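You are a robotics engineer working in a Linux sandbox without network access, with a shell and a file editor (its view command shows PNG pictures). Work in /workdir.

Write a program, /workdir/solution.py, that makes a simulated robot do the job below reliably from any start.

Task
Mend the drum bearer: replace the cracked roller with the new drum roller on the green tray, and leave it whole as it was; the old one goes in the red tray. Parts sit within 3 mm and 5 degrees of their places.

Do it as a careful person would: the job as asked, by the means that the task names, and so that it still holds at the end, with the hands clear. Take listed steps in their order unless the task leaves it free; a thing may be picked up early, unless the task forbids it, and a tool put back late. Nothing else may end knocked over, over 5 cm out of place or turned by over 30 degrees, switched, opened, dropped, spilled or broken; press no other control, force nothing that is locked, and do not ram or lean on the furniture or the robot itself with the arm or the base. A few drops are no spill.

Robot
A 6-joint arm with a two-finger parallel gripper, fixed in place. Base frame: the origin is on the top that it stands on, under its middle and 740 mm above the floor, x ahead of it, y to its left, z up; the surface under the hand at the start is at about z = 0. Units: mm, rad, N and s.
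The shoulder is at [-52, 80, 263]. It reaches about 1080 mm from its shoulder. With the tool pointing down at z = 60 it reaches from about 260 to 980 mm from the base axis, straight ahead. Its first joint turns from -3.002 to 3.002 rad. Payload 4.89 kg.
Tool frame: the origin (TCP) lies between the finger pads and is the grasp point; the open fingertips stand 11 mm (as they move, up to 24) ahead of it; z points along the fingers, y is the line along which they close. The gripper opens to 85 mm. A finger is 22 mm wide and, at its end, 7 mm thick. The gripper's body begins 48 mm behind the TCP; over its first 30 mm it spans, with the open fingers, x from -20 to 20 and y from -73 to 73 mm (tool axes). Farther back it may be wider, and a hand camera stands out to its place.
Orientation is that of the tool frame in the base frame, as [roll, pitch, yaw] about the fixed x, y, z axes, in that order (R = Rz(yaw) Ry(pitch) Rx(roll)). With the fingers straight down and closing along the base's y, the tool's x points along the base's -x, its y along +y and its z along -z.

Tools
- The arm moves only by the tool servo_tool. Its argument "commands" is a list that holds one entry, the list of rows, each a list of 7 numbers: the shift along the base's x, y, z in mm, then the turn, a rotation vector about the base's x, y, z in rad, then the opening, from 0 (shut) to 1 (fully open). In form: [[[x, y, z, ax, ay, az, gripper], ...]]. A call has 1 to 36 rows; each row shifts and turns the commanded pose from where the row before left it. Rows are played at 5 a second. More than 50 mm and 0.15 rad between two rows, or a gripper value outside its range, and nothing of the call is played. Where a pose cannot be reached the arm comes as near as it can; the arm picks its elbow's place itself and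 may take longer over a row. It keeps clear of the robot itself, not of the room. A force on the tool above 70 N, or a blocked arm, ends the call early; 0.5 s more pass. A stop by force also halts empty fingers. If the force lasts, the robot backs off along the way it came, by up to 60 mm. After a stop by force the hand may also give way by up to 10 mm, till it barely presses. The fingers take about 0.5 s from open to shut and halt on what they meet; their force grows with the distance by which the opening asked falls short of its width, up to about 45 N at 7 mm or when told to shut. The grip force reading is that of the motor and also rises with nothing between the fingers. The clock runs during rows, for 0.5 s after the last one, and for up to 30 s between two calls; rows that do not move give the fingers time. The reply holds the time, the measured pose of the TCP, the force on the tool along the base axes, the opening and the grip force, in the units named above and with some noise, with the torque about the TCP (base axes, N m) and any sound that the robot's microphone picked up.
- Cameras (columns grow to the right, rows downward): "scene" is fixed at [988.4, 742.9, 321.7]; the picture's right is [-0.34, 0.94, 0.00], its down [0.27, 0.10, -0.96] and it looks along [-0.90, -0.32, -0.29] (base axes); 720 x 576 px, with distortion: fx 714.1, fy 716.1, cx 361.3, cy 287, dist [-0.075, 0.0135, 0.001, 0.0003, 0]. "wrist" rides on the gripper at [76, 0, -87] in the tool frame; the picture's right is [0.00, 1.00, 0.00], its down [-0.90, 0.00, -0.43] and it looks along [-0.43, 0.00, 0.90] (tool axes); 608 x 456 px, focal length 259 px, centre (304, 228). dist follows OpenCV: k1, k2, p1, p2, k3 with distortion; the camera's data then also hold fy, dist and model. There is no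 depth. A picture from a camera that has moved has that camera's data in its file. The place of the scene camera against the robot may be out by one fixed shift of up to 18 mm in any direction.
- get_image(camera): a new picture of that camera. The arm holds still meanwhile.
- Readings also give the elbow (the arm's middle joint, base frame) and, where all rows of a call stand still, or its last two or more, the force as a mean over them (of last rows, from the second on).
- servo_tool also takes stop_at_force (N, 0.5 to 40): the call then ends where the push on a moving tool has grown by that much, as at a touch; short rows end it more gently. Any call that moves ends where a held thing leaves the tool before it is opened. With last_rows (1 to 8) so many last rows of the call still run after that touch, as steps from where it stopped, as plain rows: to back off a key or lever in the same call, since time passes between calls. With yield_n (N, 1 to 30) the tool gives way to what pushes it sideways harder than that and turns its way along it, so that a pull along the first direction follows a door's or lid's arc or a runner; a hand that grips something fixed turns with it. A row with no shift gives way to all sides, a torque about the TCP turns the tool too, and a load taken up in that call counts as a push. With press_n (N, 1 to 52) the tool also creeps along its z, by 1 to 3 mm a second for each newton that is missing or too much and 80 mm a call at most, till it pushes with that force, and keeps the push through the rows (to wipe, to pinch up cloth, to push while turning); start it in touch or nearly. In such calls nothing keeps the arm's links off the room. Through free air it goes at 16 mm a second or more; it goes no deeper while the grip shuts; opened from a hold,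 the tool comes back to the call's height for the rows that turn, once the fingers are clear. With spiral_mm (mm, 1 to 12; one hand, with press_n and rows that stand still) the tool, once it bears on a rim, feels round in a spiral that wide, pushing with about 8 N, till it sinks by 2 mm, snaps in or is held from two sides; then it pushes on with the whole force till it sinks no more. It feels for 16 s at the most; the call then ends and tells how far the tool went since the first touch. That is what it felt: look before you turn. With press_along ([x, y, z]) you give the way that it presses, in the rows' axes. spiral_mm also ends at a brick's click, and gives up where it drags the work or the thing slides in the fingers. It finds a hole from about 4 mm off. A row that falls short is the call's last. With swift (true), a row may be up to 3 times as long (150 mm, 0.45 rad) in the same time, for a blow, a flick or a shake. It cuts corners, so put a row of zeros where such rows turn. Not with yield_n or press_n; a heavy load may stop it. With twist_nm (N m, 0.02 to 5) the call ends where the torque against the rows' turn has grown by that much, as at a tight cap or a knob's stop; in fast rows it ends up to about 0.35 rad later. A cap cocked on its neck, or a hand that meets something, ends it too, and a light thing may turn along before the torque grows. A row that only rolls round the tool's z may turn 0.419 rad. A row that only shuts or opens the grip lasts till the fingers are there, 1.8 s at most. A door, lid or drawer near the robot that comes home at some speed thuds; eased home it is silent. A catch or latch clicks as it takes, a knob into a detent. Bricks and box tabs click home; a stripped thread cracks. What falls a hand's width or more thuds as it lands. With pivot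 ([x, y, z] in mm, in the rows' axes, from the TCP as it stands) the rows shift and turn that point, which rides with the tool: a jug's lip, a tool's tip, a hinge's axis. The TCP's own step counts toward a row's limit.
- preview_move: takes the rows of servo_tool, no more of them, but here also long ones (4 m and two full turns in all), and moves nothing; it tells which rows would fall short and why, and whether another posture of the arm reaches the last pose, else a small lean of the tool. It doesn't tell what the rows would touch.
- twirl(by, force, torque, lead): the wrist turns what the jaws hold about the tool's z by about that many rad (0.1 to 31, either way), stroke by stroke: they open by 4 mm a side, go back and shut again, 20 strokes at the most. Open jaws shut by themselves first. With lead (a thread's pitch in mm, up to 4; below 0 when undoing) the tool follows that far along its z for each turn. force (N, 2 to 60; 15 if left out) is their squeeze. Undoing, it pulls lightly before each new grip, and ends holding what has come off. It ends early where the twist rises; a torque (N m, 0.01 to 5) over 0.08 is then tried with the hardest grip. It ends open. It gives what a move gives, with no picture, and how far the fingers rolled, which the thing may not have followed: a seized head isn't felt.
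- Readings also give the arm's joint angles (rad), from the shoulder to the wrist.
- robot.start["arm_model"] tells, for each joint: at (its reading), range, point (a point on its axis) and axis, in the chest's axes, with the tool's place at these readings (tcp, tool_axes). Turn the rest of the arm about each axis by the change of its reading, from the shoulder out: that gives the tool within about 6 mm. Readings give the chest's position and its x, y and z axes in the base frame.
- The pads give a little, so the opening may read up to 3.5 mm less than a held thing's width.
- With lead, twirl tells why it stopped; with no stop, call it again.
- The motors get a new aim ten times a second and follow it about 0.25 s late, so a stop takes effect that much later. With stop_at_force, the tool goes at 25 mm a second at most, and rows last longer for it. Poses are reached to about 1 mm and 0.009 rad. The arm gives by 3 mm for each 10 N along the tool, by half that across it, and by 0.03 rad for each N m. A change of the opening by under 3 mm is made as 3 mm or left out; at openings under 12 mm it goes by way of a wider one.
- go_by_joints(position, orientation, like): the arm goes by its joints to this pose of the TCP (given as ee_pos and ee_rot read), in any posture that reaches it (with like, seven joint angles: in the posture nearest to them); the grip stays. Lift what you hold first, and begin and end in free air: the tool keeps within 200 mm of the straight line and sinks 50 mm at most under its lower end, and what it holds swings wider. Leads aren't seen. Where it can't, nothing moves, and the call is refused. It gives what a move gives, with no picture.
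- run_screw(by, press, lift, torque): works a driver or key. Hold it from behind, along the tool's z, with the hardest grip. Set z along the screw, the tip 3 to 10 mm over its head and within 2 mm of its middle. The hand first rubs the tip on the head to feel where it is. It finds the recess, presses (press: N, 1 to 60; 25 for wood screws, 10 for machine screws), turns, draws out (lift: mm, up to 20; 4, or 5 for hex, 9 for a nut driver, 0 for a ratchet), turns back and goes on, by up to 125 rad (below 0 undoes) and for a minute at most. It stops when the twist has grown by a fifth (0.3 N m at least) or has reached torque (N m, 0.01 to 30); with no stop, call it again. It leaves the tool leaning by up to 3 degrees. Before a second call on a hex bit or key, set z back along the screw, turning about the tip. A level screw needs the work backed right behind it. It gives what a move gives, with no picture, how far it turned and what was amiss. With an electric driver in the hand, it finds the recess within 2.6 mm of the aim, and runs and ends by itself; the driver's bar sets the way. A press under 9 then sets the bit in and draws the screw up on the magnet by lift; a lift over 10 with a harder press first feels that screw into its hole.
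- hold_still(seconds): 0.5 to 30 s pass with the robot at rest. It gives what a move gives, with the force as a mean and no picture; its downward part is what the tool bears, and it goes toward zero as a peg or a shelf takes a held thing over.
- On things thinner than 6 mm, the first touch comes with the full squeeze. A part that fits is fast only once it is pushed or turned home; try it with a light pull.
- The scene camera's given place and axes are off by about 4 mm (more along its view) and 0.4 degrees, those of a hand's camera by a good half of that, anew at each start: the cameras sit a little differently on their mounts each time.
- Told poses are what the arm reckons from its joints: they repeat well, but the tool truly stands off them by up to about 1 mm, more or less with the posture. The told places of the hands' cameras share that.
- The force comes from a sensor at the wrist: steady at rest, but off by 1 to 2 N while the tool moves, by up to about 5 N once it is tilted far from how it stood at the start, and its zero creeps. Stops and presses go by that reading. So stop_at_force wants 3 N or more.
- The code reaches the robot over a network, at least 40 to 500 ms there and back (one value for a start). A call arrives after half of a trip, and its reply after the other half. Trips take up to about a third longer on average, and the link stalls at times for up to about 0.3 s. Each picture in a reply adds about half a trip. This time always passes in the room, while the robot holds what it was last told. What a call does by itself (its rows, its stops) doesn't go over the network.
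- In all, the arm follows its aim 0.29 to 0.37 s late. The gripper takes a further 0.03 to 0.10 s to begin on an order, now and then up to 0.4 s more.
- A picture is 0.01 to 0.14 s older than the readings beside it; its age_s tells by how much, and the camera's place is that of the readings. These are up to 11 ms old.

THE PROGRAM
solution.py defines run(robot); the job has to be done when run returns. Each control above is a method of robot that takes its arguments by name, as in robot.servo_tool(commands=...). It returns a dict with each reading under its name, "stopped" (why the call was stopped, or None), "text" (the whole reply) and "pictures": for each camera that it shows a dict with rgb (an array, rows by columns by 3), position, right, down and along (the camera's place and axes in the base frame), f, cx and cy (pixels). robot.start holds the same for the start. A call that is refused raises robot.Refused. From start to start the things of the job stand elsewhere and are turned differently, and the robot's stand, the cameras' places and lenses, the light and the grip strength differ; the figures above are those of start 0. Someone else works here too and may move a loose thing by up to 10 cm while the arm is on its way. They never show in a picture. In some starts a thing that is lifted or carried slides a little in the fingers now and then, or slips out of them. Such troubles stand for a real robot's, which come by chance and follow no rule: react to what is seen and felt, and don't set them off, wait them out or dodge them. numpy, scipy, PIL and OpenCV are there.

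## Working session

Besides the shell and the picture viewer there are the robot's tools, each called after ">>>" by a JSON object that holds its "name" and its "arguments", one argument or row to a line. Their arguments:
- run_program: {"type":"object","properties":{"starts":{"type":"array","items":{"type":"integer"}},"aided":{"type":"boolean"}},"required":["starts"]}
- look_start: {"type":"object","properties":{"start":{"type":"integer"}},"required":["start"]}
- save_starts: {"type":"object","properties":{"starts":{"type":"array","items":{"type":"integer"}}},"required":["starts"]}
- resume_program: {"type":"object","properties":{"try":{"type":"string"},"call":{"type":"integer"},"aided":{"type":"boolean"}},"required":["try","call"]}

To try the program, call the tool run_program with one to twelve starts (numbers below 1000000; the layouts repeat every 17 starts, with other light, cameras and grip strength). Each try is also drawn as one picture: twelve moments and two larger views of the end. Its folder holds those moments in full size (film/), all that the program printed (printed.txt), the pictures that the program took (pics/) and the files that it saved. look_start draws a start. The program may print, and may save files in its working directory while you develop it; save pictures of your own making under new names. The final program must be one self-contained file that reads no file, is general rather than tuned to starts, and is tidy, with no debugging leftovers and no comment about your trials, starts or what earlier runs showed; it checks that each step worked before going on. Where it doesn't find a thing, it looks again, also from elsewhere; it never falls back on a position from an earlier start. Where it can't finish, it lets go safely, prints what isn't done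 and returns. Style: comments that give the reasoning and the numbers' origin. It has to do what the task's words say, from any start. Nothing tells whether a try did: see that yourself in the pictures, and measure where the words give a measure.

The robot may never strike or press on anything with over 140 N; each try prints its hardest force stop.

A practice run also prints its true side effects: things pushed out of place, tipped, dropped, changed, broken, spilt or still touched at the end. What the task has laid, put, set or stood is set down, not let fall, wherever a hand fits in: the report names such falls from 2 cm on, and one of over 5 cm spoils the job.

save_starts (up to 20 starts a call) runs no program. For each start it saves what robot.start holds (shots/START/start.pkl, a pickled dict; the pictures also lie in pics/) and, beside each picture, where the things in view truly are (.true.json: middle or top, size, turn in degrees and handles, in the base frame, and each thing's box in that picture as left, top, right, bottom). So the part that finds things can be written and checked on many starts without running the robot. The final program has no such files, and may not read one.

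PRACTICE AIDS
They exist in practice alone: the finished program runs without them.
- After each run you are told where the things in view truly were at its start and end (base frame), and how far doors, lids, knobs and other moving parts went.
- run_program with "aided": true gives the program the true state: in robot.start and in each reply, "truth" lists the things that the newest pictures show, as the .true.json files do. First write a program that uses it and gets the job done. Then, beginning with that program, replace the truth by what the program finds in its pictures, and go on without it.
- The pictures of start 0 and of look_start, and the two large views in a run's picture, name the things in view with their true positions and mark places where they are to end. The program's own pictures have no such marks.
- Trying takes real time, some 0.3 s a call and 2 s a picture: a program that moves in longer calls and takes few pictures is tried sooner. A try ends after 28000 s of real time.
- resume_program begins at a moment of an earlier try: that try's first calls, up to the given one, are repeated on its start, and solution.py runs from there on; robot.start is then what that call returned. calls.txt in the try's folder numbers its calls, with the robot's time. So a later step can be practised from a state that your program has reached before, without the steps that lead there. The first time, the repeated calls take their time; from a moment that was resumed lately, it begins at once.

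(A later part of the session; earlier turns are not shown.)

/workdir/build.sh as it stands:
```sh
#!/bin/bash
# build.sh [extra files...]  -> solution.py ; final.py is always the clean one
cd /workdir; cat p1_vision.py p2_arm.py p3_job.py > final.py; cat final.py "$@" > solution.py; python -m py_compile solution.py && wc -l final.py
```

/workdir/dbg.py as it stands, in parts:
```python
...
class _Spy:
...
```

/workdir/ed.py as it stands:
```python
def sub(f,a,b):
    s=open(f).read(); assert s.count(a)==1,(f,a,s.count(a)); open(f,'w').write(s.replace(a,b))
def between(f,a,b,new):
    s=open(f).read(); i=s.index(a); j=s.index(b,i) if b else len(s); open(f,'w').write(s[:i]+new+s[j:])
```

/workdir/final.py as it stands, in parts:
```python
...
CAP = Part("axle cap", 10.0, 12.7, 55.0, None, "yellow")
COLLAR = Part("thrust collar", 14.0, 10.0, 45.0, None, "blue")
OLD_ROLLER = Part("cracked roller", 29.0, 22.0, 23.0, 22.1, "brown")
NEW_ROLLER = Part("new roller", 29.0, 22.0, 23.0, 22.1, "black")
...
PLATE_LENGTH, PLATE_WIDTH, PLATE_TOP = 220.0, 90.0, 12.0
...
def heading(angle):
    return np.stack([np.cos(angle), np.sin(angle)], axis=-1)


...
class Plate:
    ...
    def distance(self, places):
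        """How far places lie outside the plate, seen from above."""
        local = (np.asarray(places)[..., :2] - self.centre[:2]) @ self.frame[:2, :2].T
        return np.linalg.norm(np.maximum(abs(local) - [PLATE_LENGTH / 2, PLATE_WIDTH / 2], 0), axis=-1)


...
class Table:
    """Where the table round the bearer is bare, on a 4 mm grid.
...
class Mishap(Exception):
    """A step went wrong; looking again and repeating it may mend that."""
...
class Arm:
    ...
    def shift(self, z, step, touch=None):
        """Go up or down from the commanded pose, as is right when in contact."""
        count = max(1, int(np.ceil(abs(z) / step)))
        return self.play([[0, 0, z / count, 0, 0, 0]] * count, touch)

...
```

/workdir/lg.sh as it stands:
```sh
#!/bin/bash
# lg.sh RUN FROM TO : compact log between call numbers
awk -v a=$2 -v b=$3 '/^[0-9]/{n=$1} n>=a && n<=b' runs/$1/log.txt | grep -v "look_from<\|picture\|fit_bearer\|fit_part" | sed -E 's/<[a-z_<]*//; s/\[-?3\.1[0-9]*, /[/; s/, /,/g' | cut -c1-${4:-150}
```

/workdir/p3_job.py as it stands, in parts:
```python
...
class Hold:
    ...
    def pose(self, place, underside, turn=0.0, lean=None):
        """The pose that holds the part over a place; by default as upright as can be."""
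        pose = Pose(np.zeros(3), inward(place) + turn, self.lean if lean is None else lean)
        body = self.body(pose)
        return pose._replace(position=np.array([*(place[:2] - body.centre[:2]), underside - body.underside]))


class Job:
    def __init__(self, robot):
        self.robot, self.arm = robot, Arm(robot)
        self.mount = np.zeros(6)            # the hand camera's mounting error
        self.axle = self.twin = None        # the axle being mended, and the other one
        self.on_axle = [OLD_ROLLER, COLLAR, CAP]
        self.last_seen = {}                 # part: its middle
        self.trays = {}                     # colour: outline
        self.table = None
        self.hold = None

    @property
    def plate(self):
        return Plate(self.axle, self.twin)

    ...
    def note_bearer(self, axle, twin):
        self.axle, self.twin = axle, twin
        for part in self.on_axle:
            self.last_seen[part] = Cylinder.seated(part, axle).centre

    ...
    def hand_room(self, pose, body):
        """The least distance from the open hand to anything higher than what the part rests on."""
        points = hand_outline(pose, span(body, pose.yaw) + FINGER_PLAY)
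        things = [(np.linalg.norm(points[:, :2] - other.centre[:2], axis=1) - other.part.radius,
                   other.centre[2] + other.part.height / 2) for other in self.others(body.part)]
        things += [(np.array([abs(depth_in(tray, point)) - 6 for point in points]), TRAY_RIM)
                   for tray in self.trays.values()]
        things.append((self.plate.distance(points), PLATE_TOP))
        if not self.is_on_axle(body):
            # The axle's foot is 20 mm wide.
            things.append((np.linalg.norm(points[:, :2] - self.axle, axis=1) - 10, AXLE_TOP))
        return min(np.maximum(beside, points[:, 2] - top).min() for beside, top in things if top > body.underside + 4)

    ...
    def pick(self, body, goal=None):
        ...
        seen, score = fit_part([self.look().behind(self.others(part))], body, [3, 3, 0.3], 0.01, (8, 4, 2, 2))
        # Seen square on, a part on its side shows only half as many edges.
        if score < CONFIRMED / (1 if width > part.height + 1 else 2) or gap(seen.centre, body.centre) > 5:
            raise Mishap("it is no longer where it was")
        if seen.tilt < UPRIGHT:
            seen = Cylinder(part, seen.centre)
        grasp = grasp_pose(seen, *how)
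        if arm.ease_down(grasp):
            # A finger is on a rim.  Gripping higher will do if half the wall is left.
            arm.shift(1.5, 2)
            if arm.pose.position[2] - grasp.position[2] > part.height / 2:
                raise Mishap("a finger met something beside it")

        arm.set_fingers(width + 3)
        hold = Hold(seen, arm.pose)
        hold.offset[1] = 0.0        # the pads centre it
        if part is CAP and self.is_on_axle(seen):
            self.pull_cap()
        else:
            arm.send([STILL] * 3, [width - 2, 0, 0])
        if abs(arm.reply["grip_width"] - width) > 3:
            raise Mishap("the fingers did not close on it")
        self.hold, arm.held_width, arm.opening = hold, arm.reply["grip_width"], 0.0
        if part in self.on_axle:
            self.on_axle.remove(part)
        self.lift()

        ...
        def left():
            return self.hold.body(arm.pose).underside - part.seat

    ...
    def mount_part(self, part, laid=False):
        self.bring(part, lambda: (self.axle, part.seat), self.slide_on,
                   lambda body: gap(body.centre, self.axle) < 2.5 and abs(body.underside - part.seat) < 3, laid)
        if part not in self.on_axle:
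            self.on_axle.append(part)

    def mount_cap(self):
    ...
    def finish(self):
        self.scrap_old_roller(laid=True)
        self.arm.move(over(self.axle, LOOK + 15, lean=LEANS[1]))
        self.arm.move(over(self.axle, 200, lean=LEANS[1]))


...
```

```bash
cd /workdir; n=$(grep -n "HARNESS drop thrust" runs/025_start8/log.txt | tail -1 | cut -d: -f1); sed -n "$((n-3)),$((n+42))p" runs/025_start8/log.txt | cut -c1-200; grep "measure axle cap" runs/025_start8/log.txt | tail -3
```

```text
347 pick<_p<bring 610.9 [262.7, 364.0, 26.2] [-3.139, 0.0, -2.086] F [-0.48, 0.14, 0.68] w 27.7
348 move<_m<lift 612.8 [262.9, 364.0, 105.4] [-3.139, -0.002, -2.086] F [-1.1, -0.1, -0.2] w 27.7
349 move<_m<line_up 614.4 [263.0, 363.9, 105.8] [-3.14, -0.188, -2.088] F [-0.4, 0.3, -0.3] w 27.7
HARNESS drop thrust collar 0.32
350 _m<line_up<slide_on 618.3 [154.4, 453.8, 105.4] [3.136, -0.19, -1.792] F [-0.72, -0.25, 0.05] w 0.0
351 set_fingers<release<recover 620.2 [154.4, 453.8, 105.3] [3.136, -0.19, -1.792] F [-0.72, -0.26, 0.08] w 84.6
352 move<_m<release 621.6 [154.3, 454.0, 110.1] [-3.138, -0.192, -1.794] F [-0.5, -0.2, -0.7] w 84.6
353 move<_m<recover 622.9 [154.3, 454.0, 110.0] [-3.14, -0.192, -1.794] F [-0.7, -0.3, -0.5] w 84.6
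354 recover<bring<mount_part 625.4 [154.4, 454.0, 110.0] [-3.14, -0.192, -1.794] F [-0.64, -0.14, -0.54] w 84.6
356 move<_m<look_from 628.5 [154.0, 449.9, 100.6] [3.137, -0.004, -0.972] F [0.2, 0.0, 0.2] w 84.6
357 picture wrist
358 move<_m<look_from 631.5 [153.1, 449.9, 99.8] [-3.138, 0.002, -1.777] F [-0.2, 0.2, 0.6] w 84.6
359 picture wrist
    measure thrust collar [222.28 405.12  13.39] tilt 89.9 under -0.6 s 0.92 1.1s
361 move<_m<look_from 635.5 [222.1, 404.7, 99.5] [3.136, -0.002, -1.155] F [-0.6, 0.6, -0.2] w 84.6
362 picture wrist
363 move<_m<look_from 638.5 [222.0, 405.6, 100.3] [-3.138, 0.003, -1.95] F [0.4, -0.1, 0.1] w 84.6
364 picture wrist
    measure thrust collar [222.1  405.39  13.24] tilt 89.6 under -0.8 s 1.00 1.1s
    grasp turn 0.15 lean 0.00 aside 0 span 28 room 8.7 (1.4s) thrust collar [222.1  405.39  13.24] tilt 89.6 under -0.8
366 move<_m<pick 642.0 [222.0, 405.6, 100.3] [-3.138, 0.003, -1.796] F [-0.3, 0.1, 0.5] w 44.1
367 move<_m<pick 643.7 [221.9, 405.3, 57.7] [3.136, 0.0, -1.796] F [-0.6, -0.1, 0.5] w 44.1
368 picture wrist
    fit_part thrust collar [222.13 405.46  13.29] tilt 89.4 under -0.8 d [0.04 0.08 0.05] s 1.00 0.0s
369 ease_down<pick<_p 647.9 [222.3, 405.3, 35.8] [-3.142, 0.002, -1.796] F [-0.5, 0.1, 1.5] w 44.1 stopped in row 14:
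370 shift<pick<_p 649.2 [222.2, 405.5, 36.8] [-3.142, 0.002, -1.798] F [-0.2, 0.0, 0.3] w 44.1
371 set_fingers<release<recover 650.8 [222.2, 405.5, 36.8] [-3.142, 0.002, -1.798] F [0.0, 0.08, 0.42] w 60.1
372 move<_m<release 652.7 [222.2, 405.2, 100.8] [-3.142, 0.002, -1.798] F [0.0, 0.5, 0.2] w 60.1
373 move<_m<recover 654.1 [222.2, 405.3, 100.7] [-3.142, 0.002, -1.798] F [0.0, 0.6, -0.2] w 60.1
374 recover<bring<mount_part 656.6 [222.2, 405.2, 100.7] [-3.142, 0.002, -1.798] F [-0.17, 0.58, 0.03] w 60.1
376 move<_m<look_from 659.2 [222.1, 405.2, 99.9] [-3.138, -0.003, -1.154] F [-0.2, 0.4, 0.2] w 84.6
377 picture wrist
378 move<_m<look_from 662.2 [222.0, 405.2, 99.8] [-3.138, -0.003, -1.946] F [0.4, 0.2, -0.2] w 84.6
379 picture wrist
    measure thrust collar [222.17 405.11  13.73] tilt 89.7 under -0.3 s 1.00 1.1s
    grasp turn 0.15 lean 0.00 aside 0 span 28 room 8.5 (1.3s) thrust collar [222.17 405.11  13.73] tilt 89.7 under -0.3
381 move<_m<pick 665.6 [222.1, 405.3, 100.2] [3.14, 0.003, -1.801] F [0.3, 0.3, 0.8] w 44.9
382 move<_m<pick 667.4 [222.3, 404.5, 58.4] [3.138, 0.0, -1.794] F [0.3, -0.1, 0.1] w 44.9
383 picture wrist
    fit_part thrust collar [222.33 405.13  13.76] tilt 89.6 under -0.3 d [0.16 0.02 0.03] s 1.00 0.0s
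384 ease_down<pick<_p 671.6 [222.8, 405.0, 35.6] [-3.138, 0.002, -1.803] F [-0.4, 0.5, 1.9] w 44.9 stopped in row 15:
385 shift<pick<_p 672.9 [222.6, 404.7, 36.7] [-3.14, 0.002, -1.803] F [-0.1, 0.1, 0.4] w 44.9
386 set_fingers<release<recover 674.4 [222.7, 404.7, 36.7] [-3.14, 0.002, -1.803] F [-0.13, 0.21, 0.35] w 60.8
387 move<_m<release 676.4 [222.7, 404.8, 100.4] [-3.14, 0.002, -1.803] F [-0.4, 0.4, -0.2] w 60.8
388 move<_m<recover 677.7 [222.7, 404.8, 100.5] [-3.14, 0.002, -1.803] F [-0.3, 0.4, 0.0] w 60.8
389 recover<bring<mount_part 680.3 [222.7, 404.8, 100.5] [-3.14, 0.002, -1.803] F [-0.22, 0.38, -0.14] w 60.8
    measure axle cap [199.73 375.35   5.83] tilt 1.4 under -0.8 s 0.96 0.2s
    measure axle cap [200.9  375.92   6.39] tilt 1.0 under -0.1 s 0.96 0.2s
    measure axle cap [198.24 380.9    5.23] tilt 1.4 under -1.4 s 0.97 0.1s
```

```bash
cd /workdir && cat > e8.py <<'EOF'
from ed import *
f='p3_job.py'
sub(f,'''        self.table = None
        self.hold = None
''','''        self.bumps = []                     # where a finger met something unseen
        self.table = None
        self.hold = None
''')
sub(f,'''        things.append((self.plate.distance(points), PLATE_TOP))
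''','''        things += [(np.linalg.norm(points[:, :2] - bump[:2], axis=1) - 10, bump[2]) for bump in self.bumps]
        things.append((self.plate.distance(points), PLATE_TOP))
''')
sub(f,'''            # A finger is on a rim.  Gripping higher will do if half the wall is left.
            arm.shift(1.5, 2)
            if arm.pose.position[2] - grasp.position[2] > part.height / 2:
                raise Mishap("a finger met something beside it")
''','''            # A finger is on something.  A grip up to 4 mm higher still reaches
            # the part's middle; otherwise the next grasp keeps off both places.
            arm.shift(1.5, 2)
            if arm.pose.position[2] - grasp.position[2] > 4:
                self.bumps += [np.append(seen.centre[:2] + side * (width / 2 + 12) * heading(grasp.yaw + np.pi / 2),
                                         seen.centre[2] + part.radius) for side in (-1, 1)]
                raise Mishap("a finger met something beside it")
''')
sub(f,'''        self.hold, arm.held_width, arm.opening = hold, arm.reply["grip_width"], 0.0
''','''        self.hold, self.bumps = hold, []
        arm.held_width, arm.opening = arm.reply["grip_width"], 0.0
''')
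EOF
python e8.py
cat > res1.py <<'EOF'

# resume harness: rebuild the job's knowledge from the logged calibration
def run(robot):
    global _R,_J
    _R=_Spy(robot); j=_J=Job(_R)
    j.mount,a,t,(pl,ro),op,j.trays=_pk.loads(CAL); j.on_axle=[NEW_ROLLER]; j.note_bearer(a,t)
    j.table=Table.__new__(Table); j.table.places,j.table.room,j.table.open_side=pl,ro,op
    j.last_seen.update({CAP:np.array([198,381,6.]),COLLAR:np.array([222,405,14.]),OLD_ROLLER:np.array([233,624,15.])})
    j.mount_part(COLLAR); j.mount_cap(); j.finish()
EOF
python - <<'EOF'
open('/workdir/res1.py','a').write('CAL=%r\n'%open('/workdir/runs/025_start8/cal.pkl','rb').read())
EOF
./build.sh dbg.py res1.py
```

```text
1380 final.py
```

>>> {"name": "resume_program", "arguments": {
  "try": "025_start8",
  "call": 354
}}

```text
start 8: the program ran to its end; ended at 854 s after 131 calls; force stops 0; side effects: none; picture: runs/026_start8/film.png
truly, at the start (base frame, mm): drum bearer middle [98.0, 444.0, 32.0], turned 88.0 degrees; drum roller middle [97.0, 389.0, 34.0], turned 88.0 degrees; thrust collar middle [97.0, 389.0, 50.0], turned 88.0 degrees; drum roller middle [-118.0, 259.0, 15.0], turned 50.0 degrees; thrust collar middle [100.0, 499.0, 50.0], turned 88.0 degrees; axle cap middle [97.0, 389.0, 62.0], turned 88.0 degrees; axle cap middle [100.0, 499.0, 62.0], turned 88.0 degrees; cracked roller middle [100.0, 499.0, 34.0], turned 88.0 degrees; bearer scrap top [274.0, 653.0, 4.0], turned 42.0 degrees; red tray middle [274.0, 653.0, 10.0], turned 42.0 degrees; bearer leaflet middle [-54.0, 716.0, 133.0], turned 45.0 degrees
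truly, at the end (base frame, mm): drum bearer middle [99.0, 444.0, 32.0], turned 88.0 degrees; drum roller middle [97.0, 389.0, 34.0], turned 88.0 degrees; thrust collar middle [97.0, 389.0, 50.0], turned 88.0 degrees; drum roller middle [100.0, 499.0, 34.0], turned 68.0 degrees; thrust collar middle [100.0, 499.0, 50.0], turned -84.0 degrees; axle cap middle [97.0, 389.0, 62.0], turned 88.0 degrees; axle cap middle [100.0, 499.0, 62.0], turned -99.0 degrees; cracked roller middle [233.0, 624.0, 15.0], turned 77.0 degrees; bearer scrap top [274.0, 653.0, 4.0], turned 42.0 degrees; bearer leaflet middle [-54.0, 716.0, 133.0], turned 45.0 degrees; red tray middle [274.0, 653.0, 10.0], turned 42.0 degrees; green tray middle [-159.0, 241.0, 7.0], turned 49.0 degrees
The thrust collar: a finger met something beside it; trying again.
```

```bash
cd /workdir && ./build.sh dbg.py && awk 'length>120{print FILENAME": "FNR": "length}' p1_vision.py p2_arm.py p3_job.py; python -m pyflakes final.py 2>&1 | head
```

```text
1380 final.py
p1_vision.py: 443: 125
p3_job.py: 75: 122
python3.13: No module named pyflakes
```

>>> {"name": "run_program", "arguments": {
  "starts": [17,18,19,20,21,22,23,24,25,26,27,28]
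}}

```text
start 17: the program ran to its end; ended at 354 s after 216 calls; force stops 1, the hardest at 498 N; side effects: none; picture: runs/027_start17/film.png
truly, at the start (base frame, mm): drum bearer middle [97.0, 428.0, 32.0], turned 41.0 degrees; drum roller middle [56.0, 392.0, 34.0], turned 41.0 degrees; thrust collar middle [56.0, 392.0, 50.0], turned 41.0 degrees; drum roller middle [-86.0, 268.0, 15.0], turned 53.0 degrees; thrust collar middle [139.0, 464.0, 50.0], turned 41.0 degrees; axle cap middle [56.0, 392.0, 62.0], turned 41.0 degrees; axle cap middle [139.0, 464.0, 62.0], turned 41.0 degrees; cracked roller middle [139.0, 464.0, 34.0], turned 41.0 degrees; bearer scrap top [291.0, 692.0, 4.0], turned 30.0 degrees; bearer leaflet middle [-165.0, 583.0, 133.0], turned 41.0 degrees; green tray middle [-126.0, 249.0, 7.0], turned 53.0 degrees
truly, at the end (base frame, mm): drum bearer middle [98.0, 424.0, 32.0], turned 40.0 degrees; drum roller middle [56.0, 388.0, 34.0], turned 41.0 degrees; thrust collar middle [56.0, 388.0, 50.0], turned 41.0 degrees; drum roller middle [140.0, 459.0, 34.0], turned 2.0 degrees; thrust collar middle [140.0, 459.0, 50.0], turned -13.0 degrees; axle cap middle [56.0, 388.0, 62.0], turned 40.0 degrees; axle cap middle [140.0, 459.0, 62.0], turned -1.0 degrees; cracked roller middle [284.0, 664.0, 15.0], turned 32.0 degrees; bearer scrap top [291.0, 692.0, 4.0], turned 30.0 degrees; red tray middle [291.0, 692.0, 10.0], turned 30.0 degrees; bearer leaflet middle [-165.0, 583.0, 133.0], turned 41.0 degrees; green tray middle [-126.0, 249.0, 7.0], turned 53.0 degrees
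Done: find the bearer, the red tray and the new roller.
Done: take off the axle cap.
Done: take off the thrust collar.
Done: lay the cracked roller in the red tray.
Done: fit the new roller.
Done: fit the thrust collar.
The axle cap: it is no longer where it was; trying again.
Done: snap on the axle cap.
Done: check the red tray and get clear.
calls 216 time 353.7

start 18: the program ran to its end; ended at 334 s after 225 calls; force stops 0; side effects: none; picture: runs/027_start18/film.png
truly, at the start (base frame, mm): drum bearer middle [314.0, -360.0, 32.0], turned -85.0 degrees; drum roller middle [310.0, -305.0, 34.0], turned -85.0 degrees; thrust collar middle [310.0, -305.0, 50.0], turned -85.0 degrees; drum roller middle [256.0, -90.0, 15.0], turned -98.0 degrees; thrust collar middle [319.0, -415.0, 50.0], turned -85.0 degrees; axle cap middle [310.0, -305.0, 62.0], turned -85.0 degrees; axle cap middle [319.0, -415.0, 62.0], turned -85.0 degrees; cracked roller middle [319.0, -415.0, 34.0], turned -85.0 degrees; bearer scrap top [250.0, -649.0, 4.0], turned -85.0 degrees; red tray middle [250.0, -649.0, 10.0], turned -85.0 degrees; bearer leaflet middle [534.0, -470.0, 133.0], turned -89.0 degrees
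truly, at the end (base frame, mm): drum bearer middle [314.0, -360.0, 32.0], turned -85.0 degrees; drum roller middle [310.0, -305.0, 34.0], turned -85.0 degrees; thrust collar middle [310.0, -305.0, 50.0], turned -85.0 degrees; drum roller middle [318.0, -414.0, 34.0], turned -146.0 degrees; thrust collar middle [319.0, -415.0, 50.0], turned -108.0 degrees; axle cap middle [309.0, -305.0, 62.0], turned -85.0 degrees; axle cap middle [319.0, -415.0, 62.0], turned -83.0 degrees; cracked roller middle [252.0, -657.0, 15.0], turned -105.0 degrees; bearer scrap top [250.0, -649.0, 4.0], turned -85.0 degrees; bearer leaflet middle [534.0, -470.0, 133.0], turned -89.0 degrees; red tray middle [250.0, -649.0, 10.0], turned -85.0 degrees; green tray middle [280.0, -54.0, 7.0], turned -98.0 degrees
Done: find the bearer, the red tray and the new roller.
Done: take off the axle cap.
Done: take off the thrust collar.
Done: lay the cracked roller in the red tray.
Done: fit the new roller.
Done: fit the thrust collar.
Done: snap on the axle cap.
Done: check the red tray and get clear.
calls 225 time 333.5

start 19: the program ran to its end; ended at 317 s after 195 calls; force stops 0; side effects: none; picture: runs/027_start19/film.png
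truly, at the start (base frame, mm): drum bearer middle [483.0, -348.0, 32.0], turned 46.0 degrees; drum roller middle [445.0, -388.0, 34.0], turned 46.0 degrees; thrust collar middle [445.0, -388.0, 50.0], turned 46.0 degrees; drum roller middle [258.0, -239.0, 15.0], turned 0.0 degrees; thrust collar middle [521.0, -308.0, 50.0], turned 46.0 degrees; axle cap middle [445.0, -388.0, 62.0], turned 46.0 degrees; axle cap middle [521.0, -308.0, 62.0], turned 46.0 degrees; cracked roller middle [521.0, -308.0, 34.0], turned 46.0 degrees; bearer scrap top [773.0, -221.0, 4.0], turned 1.0 degrees; green tray middle [219.0, -219.0, 7.0], turned 0.0 degrees
truly, at the end (base frame, mm): drum bearer middle [483.0, -348.0, 32.0], turned 46.0 degrees; drum roller middle [445.0, -388.0, 34.0], turned 46.0 degrees; thrust collar middle [445.0, -388.0, 50.0], turned 46.0 degrees; drum roller middle [521.0, -309.0, 34.0], turned 24.0 degrees; thrust collar middle [521.0, -309.0, 50.0], turned 54.0 degrees; axle cap middle [445.0, -388.0, 62.0], turned 46.0 degrees; axle cap middle [521.0, -308.0, 62.0], turned 45.0 degrees; cracked roller middle [732.0, -223.0, 15.0], turned 61.0 degrees; bearer scrap top [773.0, -221.0, 4.0], turned 1.0 degrees; red tray middle [773.0, -221.0, 10.0], turned 1.0 degrees; bearer leaflet middle [494.0, 40.0, 133.0], turned 1.0 degrees; green tray middle [219.0, -218.0, 7.0], turned 0.0 degrees
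Done: find the bearer, the red tray and the new roller.
Done: take off the axle cap.
Done: take off the thrust collar.
Done: lay the cracked roller in the red tray.
Done: fit the new roller.
Done: fit the thrust collar.
Done: snap on the axle cap.
Done: check the red tray and get clear.
calls 195 time 317.3

start 20: the program ran to its end; ended at 326 s after 218 calls; force stops 0; side effects: none; picture: runs/027_start20/film.png
truly, at the start (base frame, mm): drum bearer middle [73.0, 440.0, 32.0], turned 23.0 degrees; drum roller middle [23.0, 418.0, 34.0], turned 23.0 degrees; thrust collar middle [23.0, 418.0, 50.0], turned 23.0 degrees; drum roller middle [-116.0, 241.0, 15.0], turned 55.0 degrees; thrust collar middle [124.0, 461.0, 50.0], turned 23.0 degrees; axle cap middle [23.0, 418.0, 62.0], turned 23.0 degrees; axle cap middle [124.0, 461.0, 62.0], turned 23.0 degrees; cracked roller middle [124.0, 461.0, 34.0], turned 23.0 degrees; bearer scrap top [283.0, 656.0, 4.0], turned 47.0 degrees
truly, at the end (base frame, mm): drum bearer middle [74.0, 439.0, 32.0], turned 23.0 degrees; drum roller middle [23.0, 418.0, 34.0], turned 23.0 degrees; thrust collar middle [23.0, 418.0, 50.0], turned 23.0 degrees; drum roller middle [125.0, 461.0, 34.0], turned 11.0 degrees; thrust collar middle [124.0, 461.0, 50.0], turned -143.0 degrees; axle cap middle [23.0, 418.0, 62.0], turned 23.0 degrees; axle cap middle [124.0, 461.0, 62.0], turned 22.0 degrees; cracked roller middle [284.0, 663.0, 15.0], turned 12.0 degrees; bearer scrap top [283.0, 656.0, 4.0], turned 47.0 degrees; bearer leaflet middle [-119.0, 615.0, 133.0], turned 42.0 degrees; red tray middle [283.0, 656.0, 10.0], turned 47.0 degrees; green tray middle [-155.0, 219.0, 7.0], turned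 55.0 degrees
Done: find the bearer, the red tray and the new roller.
Done: take off the axle cap.
Done: take off the thrust collar.
Done: lay the cracked roller in the red tray.
The new roller: it slipped in the fingers; trying again.
Done: fit the new roller.
Done: fit the thrust collar.
Done: snap on the axle cap.
Done: check the red tray and get clear.
calls 218 time 325.4

start 21: the program ran to its end; ended at 298 s after 195 calls; force stops 0; side effects: none; picture: runs/027_start21/film.png
truly, at the start (base frame, mm): drum bearer middle [189.0, 464.0, 32.0], turned 58.0 degrees; drum roller middle [160.0, 417.0, 34.0], turned 58.0 degrees; thrust collar middle [160.0, 417.0, 50.0], turned 58.0 degrees; drum roller middle [-65.0, 332.0, 15.0], turned 49.0 degrees; thrust collar middle [219.0, 510.0, 50.0], turned 58.0 degrees; axle cap middle [160.0, 417.0, 62.0], turned 58.0 degrees; axle cap middle [219.0, 510.0, 62.0], turned 58.0 degrees; cracked roller middle [219.0, 510.0, 34.0], turned 58.0 degrees; bearer scrap top [345.0, 732.0, 4.0], turned 38.0 degrees; bearer leaflet middle [-60.0, 701.0, 133.0], turned 48.0 degrees; green tray middle [-106.0, 314.0, 7.0], turned 49.0 degrees
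truly, at the end (base frame, mm): drum bearer middle [189.0, 464.0, 32.0], turned 58.0 degrees; drum roller middle [160.0, 417.0, 34.0], turned 58.0 degrees; thrust collar middle [160.0, 417.0, 50.0], turned 58.0 degrees; drum roller middle [219.0, 510.0, 34.0], turned 12.0 degrees; thrust collar middle [219.0, 510.0, 50.0], turned 58.0 degrees; axle cap middle [160.0, 417.0, 62.0], turned 58.0 degrees; axle cap middle [219.0, 510.0, 62.0], turned 58.0 degrees; cracked roller middle [332.0, 702.0, 15.0], turned 54.0 degrees; bearer scrap top [345.0, 732.0, 4.0], turned 38.0 degrees; red tray middle [345.0, 732.0, 10.0], turned 38.0 degrees; bearer leaflet middle [-60.0, 701.0, 133.0], turned 48.0 degrees; green tray middle [-106.0, 314.0, 7.0], turned 49.0 degrees
Done: find the bearer, the red tray and the new roller.
Done: take off the axle cap.
Done: take off the thrust collar.
Done: lay the cracked roller in the red tray.
Done: fit the new roller.
Done: fit the thrust collar.
Done: snap on the axle cap.
Done: check the red tray and get clear.
calls 195 time 297.6

start 22: the program ran to its end; ended at 364 s after 226 calls; force stops 0; side effects: none; picture: runs/027_start22/film.png
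truly, at the start (base frame, mm): drum bearer middle [70.0, 448.0, 32.0], turned 53.0 degrees; drum roller middle [37.0, 404.0, 34.0], turned 53.0 degrees; thrust collar middle [37.0, 404.0, 50.0], turned 53.0 degrees; drum roller middle [-115.0, 251.0, 15.0], turned 43.0 degrees; thrust collar middle [103.0, 492.0, 50.0], turned 53.0 degrees; axle cap middle [37.0, 404.0, 62.0], turned 53.0 degrees; axle cap middle [103.0, 492.0, 62.0], turned 53.0 degrees; cracked roller middle [103.0, 492.0, 34.0], turned 53.0 degrees; bearer scrap top [298.0, 660.0, 4.0], turned 61.0 degrees; red tray middle [298.0, 660.0, 10.0], turned 61.0 degrees
truly, at the end (base frame, mm): drum bearer middle [70.0, 448.0, 32.0], turned 53.0 degrees; drum roller middle [37.0, 404.0, 34.0], turned 53.0 degrees; thrust collar middle [37.0, 404.0, 50.0], turned 53.0 degrees; drum roller middle [104.0, 492.0, 34.0], turned 3.0 degrees; thrust collar middle [103.0, 492.0, 50.0], turned 6.0 degrees; axle cap middle [37.0, 404.0, 62.0], turned 53.0 degrees; axle cap middle [103.0, 492.0, 62.0], turned 52.0 degrees; cracked roller middle [260.0, 625.0, 15.0], turned 39.0 degrees; bearer scrap top [298.0, 660.0, 4.0], turned 61.0 degrees; bearer leaflet middle [-79.0, 678.0, 133.0], turned 49.0 degrees; red tray middle [298.0, 660.0, 10.0], turned 61.0 degrees; green tray middle [-158.0, 238.0, 7.0], turned 43.0 degrees
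Done: find the bearer, the red tray and the new roller.
Done: take off the axle cap.
The thrust collar: it slipped in the fingers; trying again.
Done: take off the thrust collar.
Done: lay the cracked roller in the red tray.
Done: fit the new roller.
Done: fit the thrust collar.
Done: snap on the axle cap.
Done: check the red tray and get clear.
calls 226 time 363.6

start 23: the program ran to its end; ended at 351 s after 215 calls; force stops 0; side effects: none; picture: runs/027_start23/film.png
truly, at the start (base frame, mm): drum bearer middle [400.0, 24.0, 32.0], turned -79.0 degrees; drum roller middle [389.0, 78.0, 34.0], turned -79.0 degrees; thrust collar middle [389.0, 78.0, 50.0], turned -79.0 degrees; drum roller middle [195.0, 169.0, 15.0], turned -36.0 degrees; thrust collar middle [410.0, -30.0, 50.0], turned -79.0 degrees; axle cap middle [389.0, 78.0, 62.0], turned -79.0 degrees; axle cap middle [410.0, -30.0, 62.0], turned -79.0 degrees; cracked roller middle [410.0, -30.0, 34.0], turned -79.0 degrees; bearer scrap top [626.0, -216.0, 4.0], turned -55.0 degrees; bearer leaflet middle [596.0, 172.0, 133.0], turned -43.0 degrees; red tray middle [626.0, -216.0, 10.0], turned -55.0 degrees
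truly, at the end (base frame, mm): drum bearer middle [400.0, 24.0, 32.0], turned -79.0 degrees; drum roller middle [389.0, 78.0, 34.0], turned -79.0 degrees; thrust collar middle [389.0, 78.0, 50.0], turned -79.0 degrees; drum roller middle [410.0, -30.0, 34.0], turned -90.0 degrees; thrust collar middle [411.0, -30.0, 50.0], turned -78.0 degrees; axle cap middle [389.0, 78.0, 62.0], turned -79.0 degrees; axle cap middle [410.0, -30.0, 62.0], turned -79.0 degrees; cracked roller middle [630.0, -218.0, 15.0], turned -95.0 degrees; bearer scrap top [626.0, -216.0, 4.0], turned -55.0 degrees; bearer leaflet middle [596.0, 172.0, 133.0], turned -43.0 degrees; red tray middle [626.0, -216.0, 10.0], turned -55.0 degrees; green tray middle [174.0, 209.0, 7.0], turned -36.0 degrees
Done: find the bearer, the red tray and the new roller.
Done: take off the axle cap.
Done: take off the thrust collar.
Done: lay the cracked roller in the red tray.
Done: fit the new roller.
Done: fit the thrust collar.
Done: snap on the axle cap.
Done: check the red tray and get clear.
calls 215 time 350.4

start 24: the program ran to its end; ended at 288 s after 199 calls; force stops 0; side effects: none; picture: runs/027_start24/film.png
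truly, at the start (base frame, mm): drum bearer middle [194.0, 449.0, 32.0], turned 84.0 degrees; drum roller middle [188.0, 394.0, 34.0], turned 84.0 degrees; thrust collar middle [188.0, 394.0, 50.0], turned 84.0 degrees; drum roller middle [-38.0, 346.0, 15.0], turned 50.0 degrees; thrust collar middle [199.0, 504.0, 50.0], turned 84.0 degrees; axle cap middle [188.0, 394.0, 62.0], turned 84.0 degrees; axle cap middle [199.0, 504.0, 62.0], turned 84.0 degrees; cracked roller middle [199.0, 504.0, 34.0], turned 84.0 degrees; bearer scrap top [345.0, 711.0, 4.0], turned 58.0 degrees; bearer leaflet middle [-81.0, 694.0, 133.0], turned 45.0 degrees; red tray middle [345.0, 711.0, 10.0], turned 58.0 degrees; green tray middle [-78.0, 328.0, 7.0], turned 50.0 degrees
truly, at the end (base frame, mm): drum bearer middle [194.0, 449.0, 32.0], turned 84.0 degrees; drum roller middle [188.0, 394.0, 34.0], turned 84.0 degrees; thrust collar middle [188.0, 394.0, 50.0], turned 84.0 degrees; drum roller middle [199.0, 504.0, 34.0], turned 19.0 degrees; thrust collar middle [199.0, 504.0, 50.0], turned 87.0 degrees; axle cap middle [188.0, 394.0, 62.0], turned 84.0 degrees; axle cap middle [199.0, 504.0, 62.0], turned 84.0 degrees; cracked roller middle [337.0, 675.0, 15.0], turned 77.0 degrees; bearer scrap top [345.0, 711.0, 4.0], turned 58.0 degrees; red tray middle [345.0, 711.0, 10.0], turned 58.0 degrees; bearer leaflet middle [-81.0, 694.0, 133.0], turned 45.0 degrees; green tray middle [-78.0, 328.0, 7.0], turned 50.0 degrees
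Done: find the bearer, the red tray and the new roller.
Done: take off the axle cap.
Done: take off the thrust collar.
Done: lay the cracked roller in the red tray.
Done: fit the new roller.
Done: fit the thrust collar.
Done: snap on the axle cap.
Done: check the red tray and get clear.
calls 199 time 288.2

start 25: the program ran to its end; ended at 323 s after 201 calls; force stops 0; side effects: none; picture: runs/027_start25/film.png
truly, at the start (base frame, mm): drum bearer middle [98.0, 444.0, 32.0], turned 88.0 degrees; drum roller middle [97.0, 389.0, 34.0], turned 88.0 degrees; thrust collar middle [97.0, 389.0, 50.0], turned 88.0 degrees; drum roller middle [-118.0, 259.0, 15.0], turned 50.0 degrees; thrust collar middle [100.0, 499.0, 50.0], turned 88.0 degrees; axle cap middle [97.0, 389.0, 62.0], turned 88.0 degrees; axle cap middle [100.0, 499.0, 62.0], turned 88.0 degrees; cracked roller middle [100.0, 499.0, 34.0], turned 88.0 degrees; bearer scrap top [274.0, 653.0, 4.0], turned 42.0 degrees; bearer leaflet middle [-54.0, 716.0, 133.0], turned 45.0 degrees; red tray middle [274.0, 653.0, 10.0], turned 42.0 degrees
truly, at the end (base frame, mm): drum bearer middle [98.0, 444.0, 32.0], turned 89.0 degrees; drum roller middle [97.0, 389.0, 34.0], turned 89.0 degrees; thrust collar middle [97.0, 389.0, 50.0], turned 89.0 degrees; drum roller middle [99.0, 499.0, 34.0], turned 12.0 degrees; thrust collar middle [100.0, 499.0, 50.0], turned 112.0 degrees; axle cap middle [97.0, 389.0, 62.0], turned 89.0 degrees; axle cap middle [100.0, 499.0, 62.0], turned 88.0 degrees; cracked roller middle [271.0, 659.0, 15.0], turned 75.0 degrees; bearer scrap top [274.0, 653.0, 4.0], turned 42.0 degrees; bearer leaflet middle [-54.0, 716.0, 133.0], turned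 45.0 degrees; red tray middle [274.0, 653.0, 10.0], turned 42.0 degrees; green tray middle [-159.0, 241.0, 7.0], turned 50.0 degrees
Done: find the bearer, the red tray and the new roller.
Done: take off the axle cap.
Done: take off the thrust collar.
Done: lay the cracked roller in the red tray.
Done: fit the new roller.
Done: fit the thrust collar.
Done: snap on the axle cap.
Done: check the red tray and get clear.
calls 201 time 322.8

start 26: the program ran to its end; ended at 295 s after 193 calls; force stops 0; side effects: none; picture: runs/027_start26/film.png
truly, at the start (base frame, mm): drum bearer middle [130.0, 388.0, 32.0], turned -15.0 degrees; drum roller middle [77.0, 402.0, 34.0], turned -15.0 degrees; thrust collar middle [77.0, 402.0, 50.0], turned -15.0 degrees; drum roller middle [-92.0, 271.0, 15.0], turned 60.0 degrees; thrust collar middle [183.0, 373.0, 50.0], turned -15.0 degrees; axle cap middle [77.0, 402.0, 62.0], turned -15.0 degrees; axle cap middle [183.0, 373.0, 62.0], turned -15.0 degrees; cracked roller middle [183.0, 373.0, 34.0], turned -15.0 degrees; bearer scrap top [279.0, 654.0, 4.0], turned 56.0 degrees; red tray middle [279.0, 654.0, 10.0], turned 56.0 degrees
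truly, at the end (base frame, mm): drum bearer middle [130.0, 387.0, 32.0], turned -16.0 degrees; drum roller middle [77.0, 402.0, 34.0], turned -16.0 degrees; thrust collar middle [77.0, 402.0, 50.0], turned -16.0 degrees; drum roller middle [183.0, 373.0, 34.0], turned 13.0 degrees; thrust collar middle [183.0, 373.0, 50.0], turned -14.0 degrees; axle cap middle [77.0, 402.0, 62.0], turned -16.0 degrees; axle cap middle [183.0, 373.0, 62.0], turned -15.0 degrees; cracked roller middle [278.0, 658.0, 15.0], turned -11.0 degrees; bearer scrap top [279.0, 654.0, 4.0], turned 56.0 degrees; red tray middle [279.0, 654.0, 10.0], turned 56.0 degrees; green tray middle [-129.0, 247.0, 7.0], turned 60.0 degrees; bearer leaflet middle [-77.0, 664.0, 133.0], turned 46.0 degrees
Done: find the bearer, the red tray and the new roller.
Done: take off the axle cap.
Done: take off the thrust collar.
Done: lay the cracked roller in the red tray.
Done: fit the new roller.
Done: fit the thrust collar.
Done: snap on the axle cap.
Done: check the red tray and get clear.
calls 193 time 294.4

start 27: the program ran to its end; ended at 290 s after 197 calls; force stops 0; side effects: none; picture: runs/027_start27/film.png
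truly, at the start (base frame, mm): drum bearer middle [205.0, 458.0, 32.0], turned 21.0 degrees; drum roller middle [154.0, 438.0, 34.0], turned 21.0 degrees; thrust collar middle [154.0, 438.0, 50.0], turned 21.0 degrees; drum roller middle [-23.0, 333.0, 15.0], turned 62.0 degrees; thrust collar middle [256.0, 478.0, 50.0], turned 21.0 degrees; axle cap middle [154.0, 438.0, 62.0], turned 21.0 degrees; axle cap middle [256.0, 478.0, 62.0], turned 21.0 degrees; cracked roller middle [256.0, 478.0, 34.0], turned 21.0 degrees; bearer scrap top [290.0, 779.0, 4.0], turned 39.0 degrees
truly, at the end (base frame, mm): drum bearer middle [205.0, 458.0, 32.0], turned 21.0 degrees; drum roller middle [154.0, 438.0, 34.0], turned 21.0 degrees; thrust collar middle [154.0, 438.0, 50.0], turned 21.0 degrees; drum roller middle [256.0, 478.0, 34.0], turned 50.0 degrees; thrust collar middle [256.0, 478.0, 50.0], turned 21.0 degrees; axle cap middle [154.0, 438.0, 62.0], turned 21.0 degrees; axle cap middle [256.0, 478.0, 62.0], turned 22.0 degrees; cracked roller middle [286.0, 772.0, 15.0], turned 28.0 degrees; bearer scrap top [290.0, 779.0, 4.0], turned 39.0 degrees; red tray middle [290.0, 779.0, 10.0], turned 39.0 degrees; bearer leaflet middle [-104.0, 646.0, 133.0], turned 48.0 degrees; green tray middle [-59.0, 307.0, 7.0], turned 62.0 degrees
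Done: find the bearer, the red tray and the new roller.
Done: take off the axle cap.
Done: take off the thrust collar.
Done: lay the cracked roller in the red tray.
Done: fit the new roller.
Done: fit the thrust collar.
Done: snap on the axle cap.
Done: check the red tray and get clear.
calls 197 time 289.7

start 28: the program ran to its end; ended at 369 s after 231 calls; force stops 0; side effects: bearer collar on the floor; picture: runs/027_start28/film.png
truly, at the start (base frame, mm): drum bearer middle [110.0, 436.0, 32.0], turned 48.0 degrees; drum roller middle [73.0, 395.0, 34.0], turned 48.0 degrees; thrust collar middle [73.0, 395.0, 50.0], turned 48.0 degrees; drum roller middle [-95.0, 272.0, 15.0], turned 62.0 degrees; thrust collar middle [147.0, 476.0, 50.0], turned 48.0 degrees; axle cap middle [73.0, 395.0, 62.0], turned 48.0 degrees; axle cap middle [147.0, 476.0, 62.0], turned 48.0 degrees; cracked roller middle [147.0, 476.0, 34.0], turned 48.0 degrees; bearer scrap top [290.0, 675.0, 4.0], turned 41.0 degrees; bearer leaflet middle [-133.0, 635.0, 133.0], turned 47.0 degrees; red tray middle [290.0, 675.0, 10.0], turned 41.0 degrees; green tray middle [-132.0, 246.0, 7.0], turned 62.0 degrees
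truly, at the end (base frame, mm): drum bearer middle [110.0, 436.0, 32.0], turned 48.0 degrees; drum roller middle [73.0, 395.0, 34.0], turned 48.0 degrees; thrust collar middle [73.0, 395.0, 50.0], turned 48.0 degrees; drum roller middle [146.0, 477.0, 34.0], turned 22.0 degrees; thrust collar middle [99.0, -308.0, -735.0], turned 14.0 degrees; axle cap middle [73.0, 395.0, 62.0], turned 48.0 degrees; axle cap middle [214.0, 399.0, 7.0], turned 37.0 degrees; cracked roller middle [290.0, 657.0, 15.0], turned 38.0 degrees; bearer scrap top [290.0, 675.0, 4.0], turned 41.0 degrees; bearer leaflet middle [-133.0, 635.0, 133.0], turned 47.0 degrees; green tray middle [-132.0, 246.0, 7.0], turned 62.0 degrees
truly, parts that move: right folding flap turns from 0 (shut) to 160 (open) degrees: -0 at the start, -0 to -0 on the way, -0 at the end
Done: find the bearer, the red tray and the new roller.
Done: take off the axle cap.
Done: take off the thrust collar.
Done: lay the cracked roller in the red tray.
Done: fit the new roller.
The thrust collar is not where it was; searching.
Stopped: the thrust collar is nowhere to be seen.  Not done: fit the thrust collar; snap on the axle cap; check the red tray and get clear.
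calls 231 time 368.4
```

```bash
cd /workdir; n=$(grep -n "force" runs/027_start17/log.txt | head -1 | cut -d: -f1); grep -n "above\|too high\|backed" runs/027_start17/log.txt | cut -c1-400; ./lg.sh 027_start17 145 205 200
```

```text
2:2 move<climb<look_from_above 2.0 [-214.6, 518.1, 320.2] [3.142, 0.0, 3.142] F [0.0, -0.1, -0.1] w 85.1
3:4 move<look_from_above<search 6.2 [20.9, 475.4, 319.6] [3.14, -0.26, -1.491] F [-0.3, -0.6, -0.1] w 85.1
4:5 move<look_from_above<search 8.4 [210.6, 453.9, 320.4] [-3.14, -0.262, -1.887] F [-0.4, -0.4, -0.1] w 85.1
6:8 move<look_from_above<search 10.9 [97.5, 476.8, 320.6] [3.14, -0.256, -1.651] F [0.1, -1.0, -0.1] w 85.1
    fit_held d [ 0.27  1.07 -1.33] y -0.09 tilt -2.4 s 0.89 0.0s
146 ease_down 243.0 [139.1,464.2,93.3] [0.005,-1.738] F [0.4,-0.2,-0.1] w 27.8
147 shift 248.4 [138.9,464.5,72.0] [0.005,-1.738] F [0.2,-0.7,0.3] w 27.8 stopped in row 23:
148 set_fingers 249.5 [139.2,464.1,71.6] [0.0,-1.74] F [-13.89,-26.61,64.71] w 44.4 stopped in row 1: the force on the tool passed its limit at 498 N (the readings are from after the stop); the comman
149 move 251.0 [139.4,463.9,100.8] [0.002,-1.742] F [0.1,-0.2,0.0] w 43.7
    measure thrust collar [139.83 459.73  50.66] tilt 2.2 under 45.1 s 1.00 0.1s
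    measure axle cap [208.79 392.33   6.59] tilt 0.9 under 0.1 s 0.97 0.1s
    closed_end_up axle cap [208.79 392.33   6.59] tilt 0.9 under 0.1 0.0s
    grasp turn 0.00 lean 0.00 aside 0 span 20 room 13.6 (0.8s) axle cap [208.79 392.33   6.59] tilt 0.9 under 0.1
161 move 266.4 [208.7,391.9,99.8] [-0.005,-1.932] F [0.0,-0.3,-0.2] w 35.9
162 move 268.1 [208.8,392.2,46.8] [-0.002,-1.932] F [-0.1,-0.1,0.4] w 35.9
164 set_fingers 270.1 [208.7,392.2,46.9] [0.0,-1.932] F [-0.12,-0.14,0.31] w 52.2
165 move 271.8 [208.6,392.0,100.5] [0.0,-1.932] F [0.4,-0.2,-0.4] w 52.2
166 move 273.1 [208.6,392.0,100.4] [0.0,-1.932] F [0.2,-0.3,-0.5] w 52.2
167 recover 275.7 [208.6,392.0,100.4] [0.0,-1.932] F [0.35,-0.38,-0.4] w 52.2
    measure axle cap [234.34 440.34   6.41] tilt 3.0 under -0.5 s 0.97 0.1s
    measure axle cap [234.05 440.84   5.34] tilt 0.5 under -1.1 s 0.99 0.1s
    closed_end_up axle cap [234.05 440.84   5.34] tilt 0.5 under -1.1 0.0s
    grasp turn 0.80 lean 0.00 aside 0 span 20 room 10.3 (0.8s) axle cap [234.05 440.84   5.34] tilt 0.5 under -1.1
179 move 291.4 [234.1,440.3,99.4] [0.0,-1.149] F [0.1,-0.1,0.0] w 36.3
180 move 293.1 [234.0,440.5,45.6] [-0.002,-1.148] F [0.2,-0.2,0.0] w 36.3
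182 ease_down 296.9 [233.9,440.7,24.5] [-0.002,-1.148] F [0.1,0.0,0.1] w 36.3
183 set_fingers 298.4 [234.0,440.7,24.6] [0.002,-1.14] F [-0.08,-0.2,0.38] w 23.3
184 pick 300.3 [234.0,440.7,24.5] [0.0,-1.14] F [-0.08,-0.22,0.51] w 19.6
185 move 302.4 [234.1,440.4,105.9] [-0.002,-1.14] F [0.2,-0.1,-0.6] w 19.6
186 move 304.7 [139.4,459.4,105.9] [0.005,-1.747] F [0.3,-0.4,0.0] w 19.6
    fit_held d [ 0.13  0.7  -0.52] y 0.00 tilt -0.6 s 0.95 0.0s
188 ease_down 307.8 [140.1,459.4,91.5] [0.005,-1.745] F [0.1,-0.3,0.0] w 19.6
189 ease_down 309.1 [140.1,459.2,92.7] [0.003,-1.745] F [-0.1,-0.5,0.0] w 19.6
190 shift 312.8 [140.7,459.7,81.2] [0.003,-1.745] F [0.4,-0.3,0.0] w 19.6 stopped in row 14:
191 set_fingers 314.4 [140.6,459.7,81.2] [0.003,-1.745] F [0.42,-0.11,-0.14] w 35.5
192 move 315.7 [140.6,459.3,100.2] [0.005,-1.745] F [0.4,-0.2,-0.3] w 35.5
    measure axle cap [140.41 459.79  63.14] tilt 0.6 under 56.7 s 0.97 0.1s
    closed_end_up axle cap [140.41 459.79  63.14] tilt 0.6 under 56.7 0.0s
198 move 323.4 [140.1,459.2,101.4] [0.002,-1.747] F [0.1,0.3,0.0] w 0.0
199 shift 326.4 [140.3,459.2,94.4] [0.002,-1.747] F [0.1,0.0,0.7] w 0.0 stopped in row 11:
200 press_cap 328.4 [140.3,459.4,94.3] [0.002,-1.747] F [-0.84,-1.77,8.19] w 0.0
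201 press_cap 330.3 [140.4,459.4,94.1] [0.005,-1.747] F [-1.9,-1.65,15.95] w 0.0
202 press_cap 332.2 [140.4,459.5,93.9] [0.005,-1.747] F [-2.9,-3.79,23.89] w 0.0
203 press_cap 334.1 [140.0,459.1,93.0] [0.003,-1.747] F [-4.18,-4.98,27.58] w 0.0 heard: snap
204 shift 336.4 [140.6,459.4,112.2] [0.002,-1.747] F [0.0,-0.1,0.0] w 0.0
```

```bash
cd /workdir && ./lg.sh 027_start28 45 175 170 | grep -v "^[0-9]* move" | head -90; grep -n "thud" runs/027_start28/log.txt | cut -c1-250
```

```text
    measure axle cap [214.37 399.76   5.47] tilt 1.1 under -1.1 s 0.98 0.1s
    closed_end_up axle cap [214.37 399.76   5.47] tilt 1.1 under -1.1 0.0s
    measure thrust collar [147.42 476.43  50.81] tilt 0.5 under 45.7 s 1.00 0.1s
    grasp turn 0.00 lean 0.00 aside 0 span 28 room 63.7 (0.9s) thrust collar [147.42 476.43  50.81] tilt 0.5 under 45.7
57 ease_down 94.6 [147.4,476.1,72.1] [0.0,-1.752] F [-0.4,0.8,0.9] w 44.1
58 set_fingers 96.2 [147.4,476.1,72.1] [0.0,-1.752] F [-0.5,0.72,0.89] w 31.2
59 pick 98.2 [147.3,476.2,72.1] [0.0,-1.752] F [-0.83,0.81,0.67] w 27.9
60 shift 100.6 [147.3,476.1,93.3] [0.0,-1.752] F [0.2,0.6,0.9] w 27.9
66 shift 113.9 [170.3,351.8,26.6] [0.0,-1.88] F [0.4,0.8,1.3] w 27.9 stopped in row 27:
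67 set_fingers 115.6 [170.3,351.9,26.6] [0.0,-1.88] F [0.28,0.72,1.21] w 44.1
    measure thrust collar [170.84 352.2    5.3 ] tilt 1.4 under -0.0 s 0.99 0.1s
    measure cracked roller [147.4  476.53  34.55] tilt 0.4 under 23.4 s 1.00 0.1s
    grasp turn 0.00 lean 0.00 aside 0 span 58 room 44.2 (1.1s) cracked roller [147.4  476.53  34.55] tilt 0.4 under 23.4
84 ease_down 140.8 [147.1,476.4,46.7] [-0.002,-1.756] F [-0.1,0.7,1.2] w 74.1
85 set_fingers 142.4 [147.1,476.4,46.7] [-0.002,-1.747] F [-0.16,0.76,1.39] w 61.2
86 pick 144.1 [147.1,476.4,46.8] [-0.002,-1.747] F [-0.17,0.93,1.65] w 57.3
87 shift 147.5 [147.2,476.2,89.8] [-0.002,-1.747] F [0.3,0.6,0.1] w 57.3
    fit_held d [ 0.66 -0.11  0.01] y -0.66 tilt 0.3 s 0.86 0.0s
95 shift 163.6 [290.2,656.4,28.1] [0.0,-1.911] F [0.4,0.8,1.5] w 57.3 stopped in row 28:
96 set_fingers 165.2 [290.1,656.4,28.1] [0.0,-1.911] F [0.21,1.06,0.98] w 73.2
    measure cracked roller [290.5  656.8   15.41] tilt 0.4 under 4.2 s 1.00 0.1s
    measure new roller [-94.86 272.35  15.6 ] tilt 0.2 under 4.5 s 0.99 0.2s
    grasp turn 0.00 lean 0.00 aside 0 span 58 room 33.6 (0.9s) new roller [-94.86 272.35  15.6 ] tilt 0.2 under 4.5
112 ease_down 190.3 [-95.3,272.6,27.6] [0.002,-1.052] F [0.5,0.3,0.5] w 74.4
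113 set_fingers 191.9 [-95.3,272.5,27.6] [0.002,-1.052] F [0.42,0.23,0.31] w 61.2
114 pick 194.4 [-95.3,272.5,27.9] [0.003,-1.052] F [0.12,0.08,1.48] w 57.3
    fit_held d [ 0.58  0.04 -0.18] y -0.57 tilt -0.0 s 0.85 0.0s
118 ease_down 202.4 [146.2,476.8,89.3] [-0.003,-1.75] F [0.0,0.5,-0.7] w 57.3
119 ease_down 203.8 [146.3,476.8,90.2] [-0.003,-1.75] F [0.1,0.4,-1.0] w 57.3
120 shift 212.0 [146.7,477.6,54.8] [-0.003,-1.75] F [-0.2,0.4,0.5] w 57.3
121 shift 215.3 [146.6,477.5,46.5] [-0.003,-1.75] F [-0.1,0.6,0.9] w 57.3 stopped in row 12:
122 set_fingers 216.9 [146.6,477.5,46.4] [-0.003,-1.75] F [0.01,0.66,0.3] w 73.2
    measure new roller [146.73 476.75  34.47] tilt 0.1 under 23.4 s 1.00 0.2s
    measure thrust collar [170.92 352.09   6.22] tilt 1.1 under 0.9 s 0.99 0.1s
    grasp turn 0.00 lean 0.00 aside 0 span 28 room 18.8 (0.8s) thrust collar [170.92 352.09   6.22] tilt 1.1 under 0.9
138 ease_down 239.6 [170.7,352.0,26.3] [0.0,-1.873] F [-0.5,1.0,0.8] w 44.1
139 ease_down 241.0 [170.7,352.0,26.4] [0.0,-1.873] F [-0.5,0.6,0.7] w 44.1
140 set_fingers 242.6 [170.5,351.8,27.1] [0.0,-1.873] F [-0.54,0.83,0.72] w 31.2
141 pick 244.6 [170.5,351.8,27.2] [0.0,-1.873] F [-0.51,0.82,0.94] w 27.9
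    fit_held d [ 0.65  0.25 -1.06] y -0.59 tilt -1.5 s 0.89 0.0s
145 ease_down 251.8 [147.3,476.8,92.6] [0.0,-1.754] F [0.4,0.7,0.3] w 27.9
146 ease_down 253.2 [146.5,475.9,92.4] [0.0,-1.754] F [0.4,0.9,0.0] w 27.9
147 ease_down 254.6 [146.1,477.0,92.4] [0.0,-1.754] F [0.3,0.5,0.1] w 27.9
148 shift 258.5 [146.4,477.1,82.0] [0.0,-1.754] F [0.3,0.6,0.6] w 27.9 stopped in row 15:
149 slide_on 263.0 [146.6,475.7,72.5] [0.0,-1.754] F [-0.08,-1.04,6.59] w 27.9 the tool went since the first touch: [0.3,-1.2,-9.5] stopped in row 2: it sank and bears ag
150 set_fingers 264.6 [146.6,475.7,72.5] [0.0,-1.754] F [-0.34,1.04,1.2] w 44.1
    measure None 0.3s
    measure None 0.3s
    measure None 0.0s
164:153 move<look_from<close_views 269.1 [147.5, 476.2, 99.4] [3.14, 0.0, -0.955] F [-0.1, 0.4, 0.7] w 85.2 heard: thud
```

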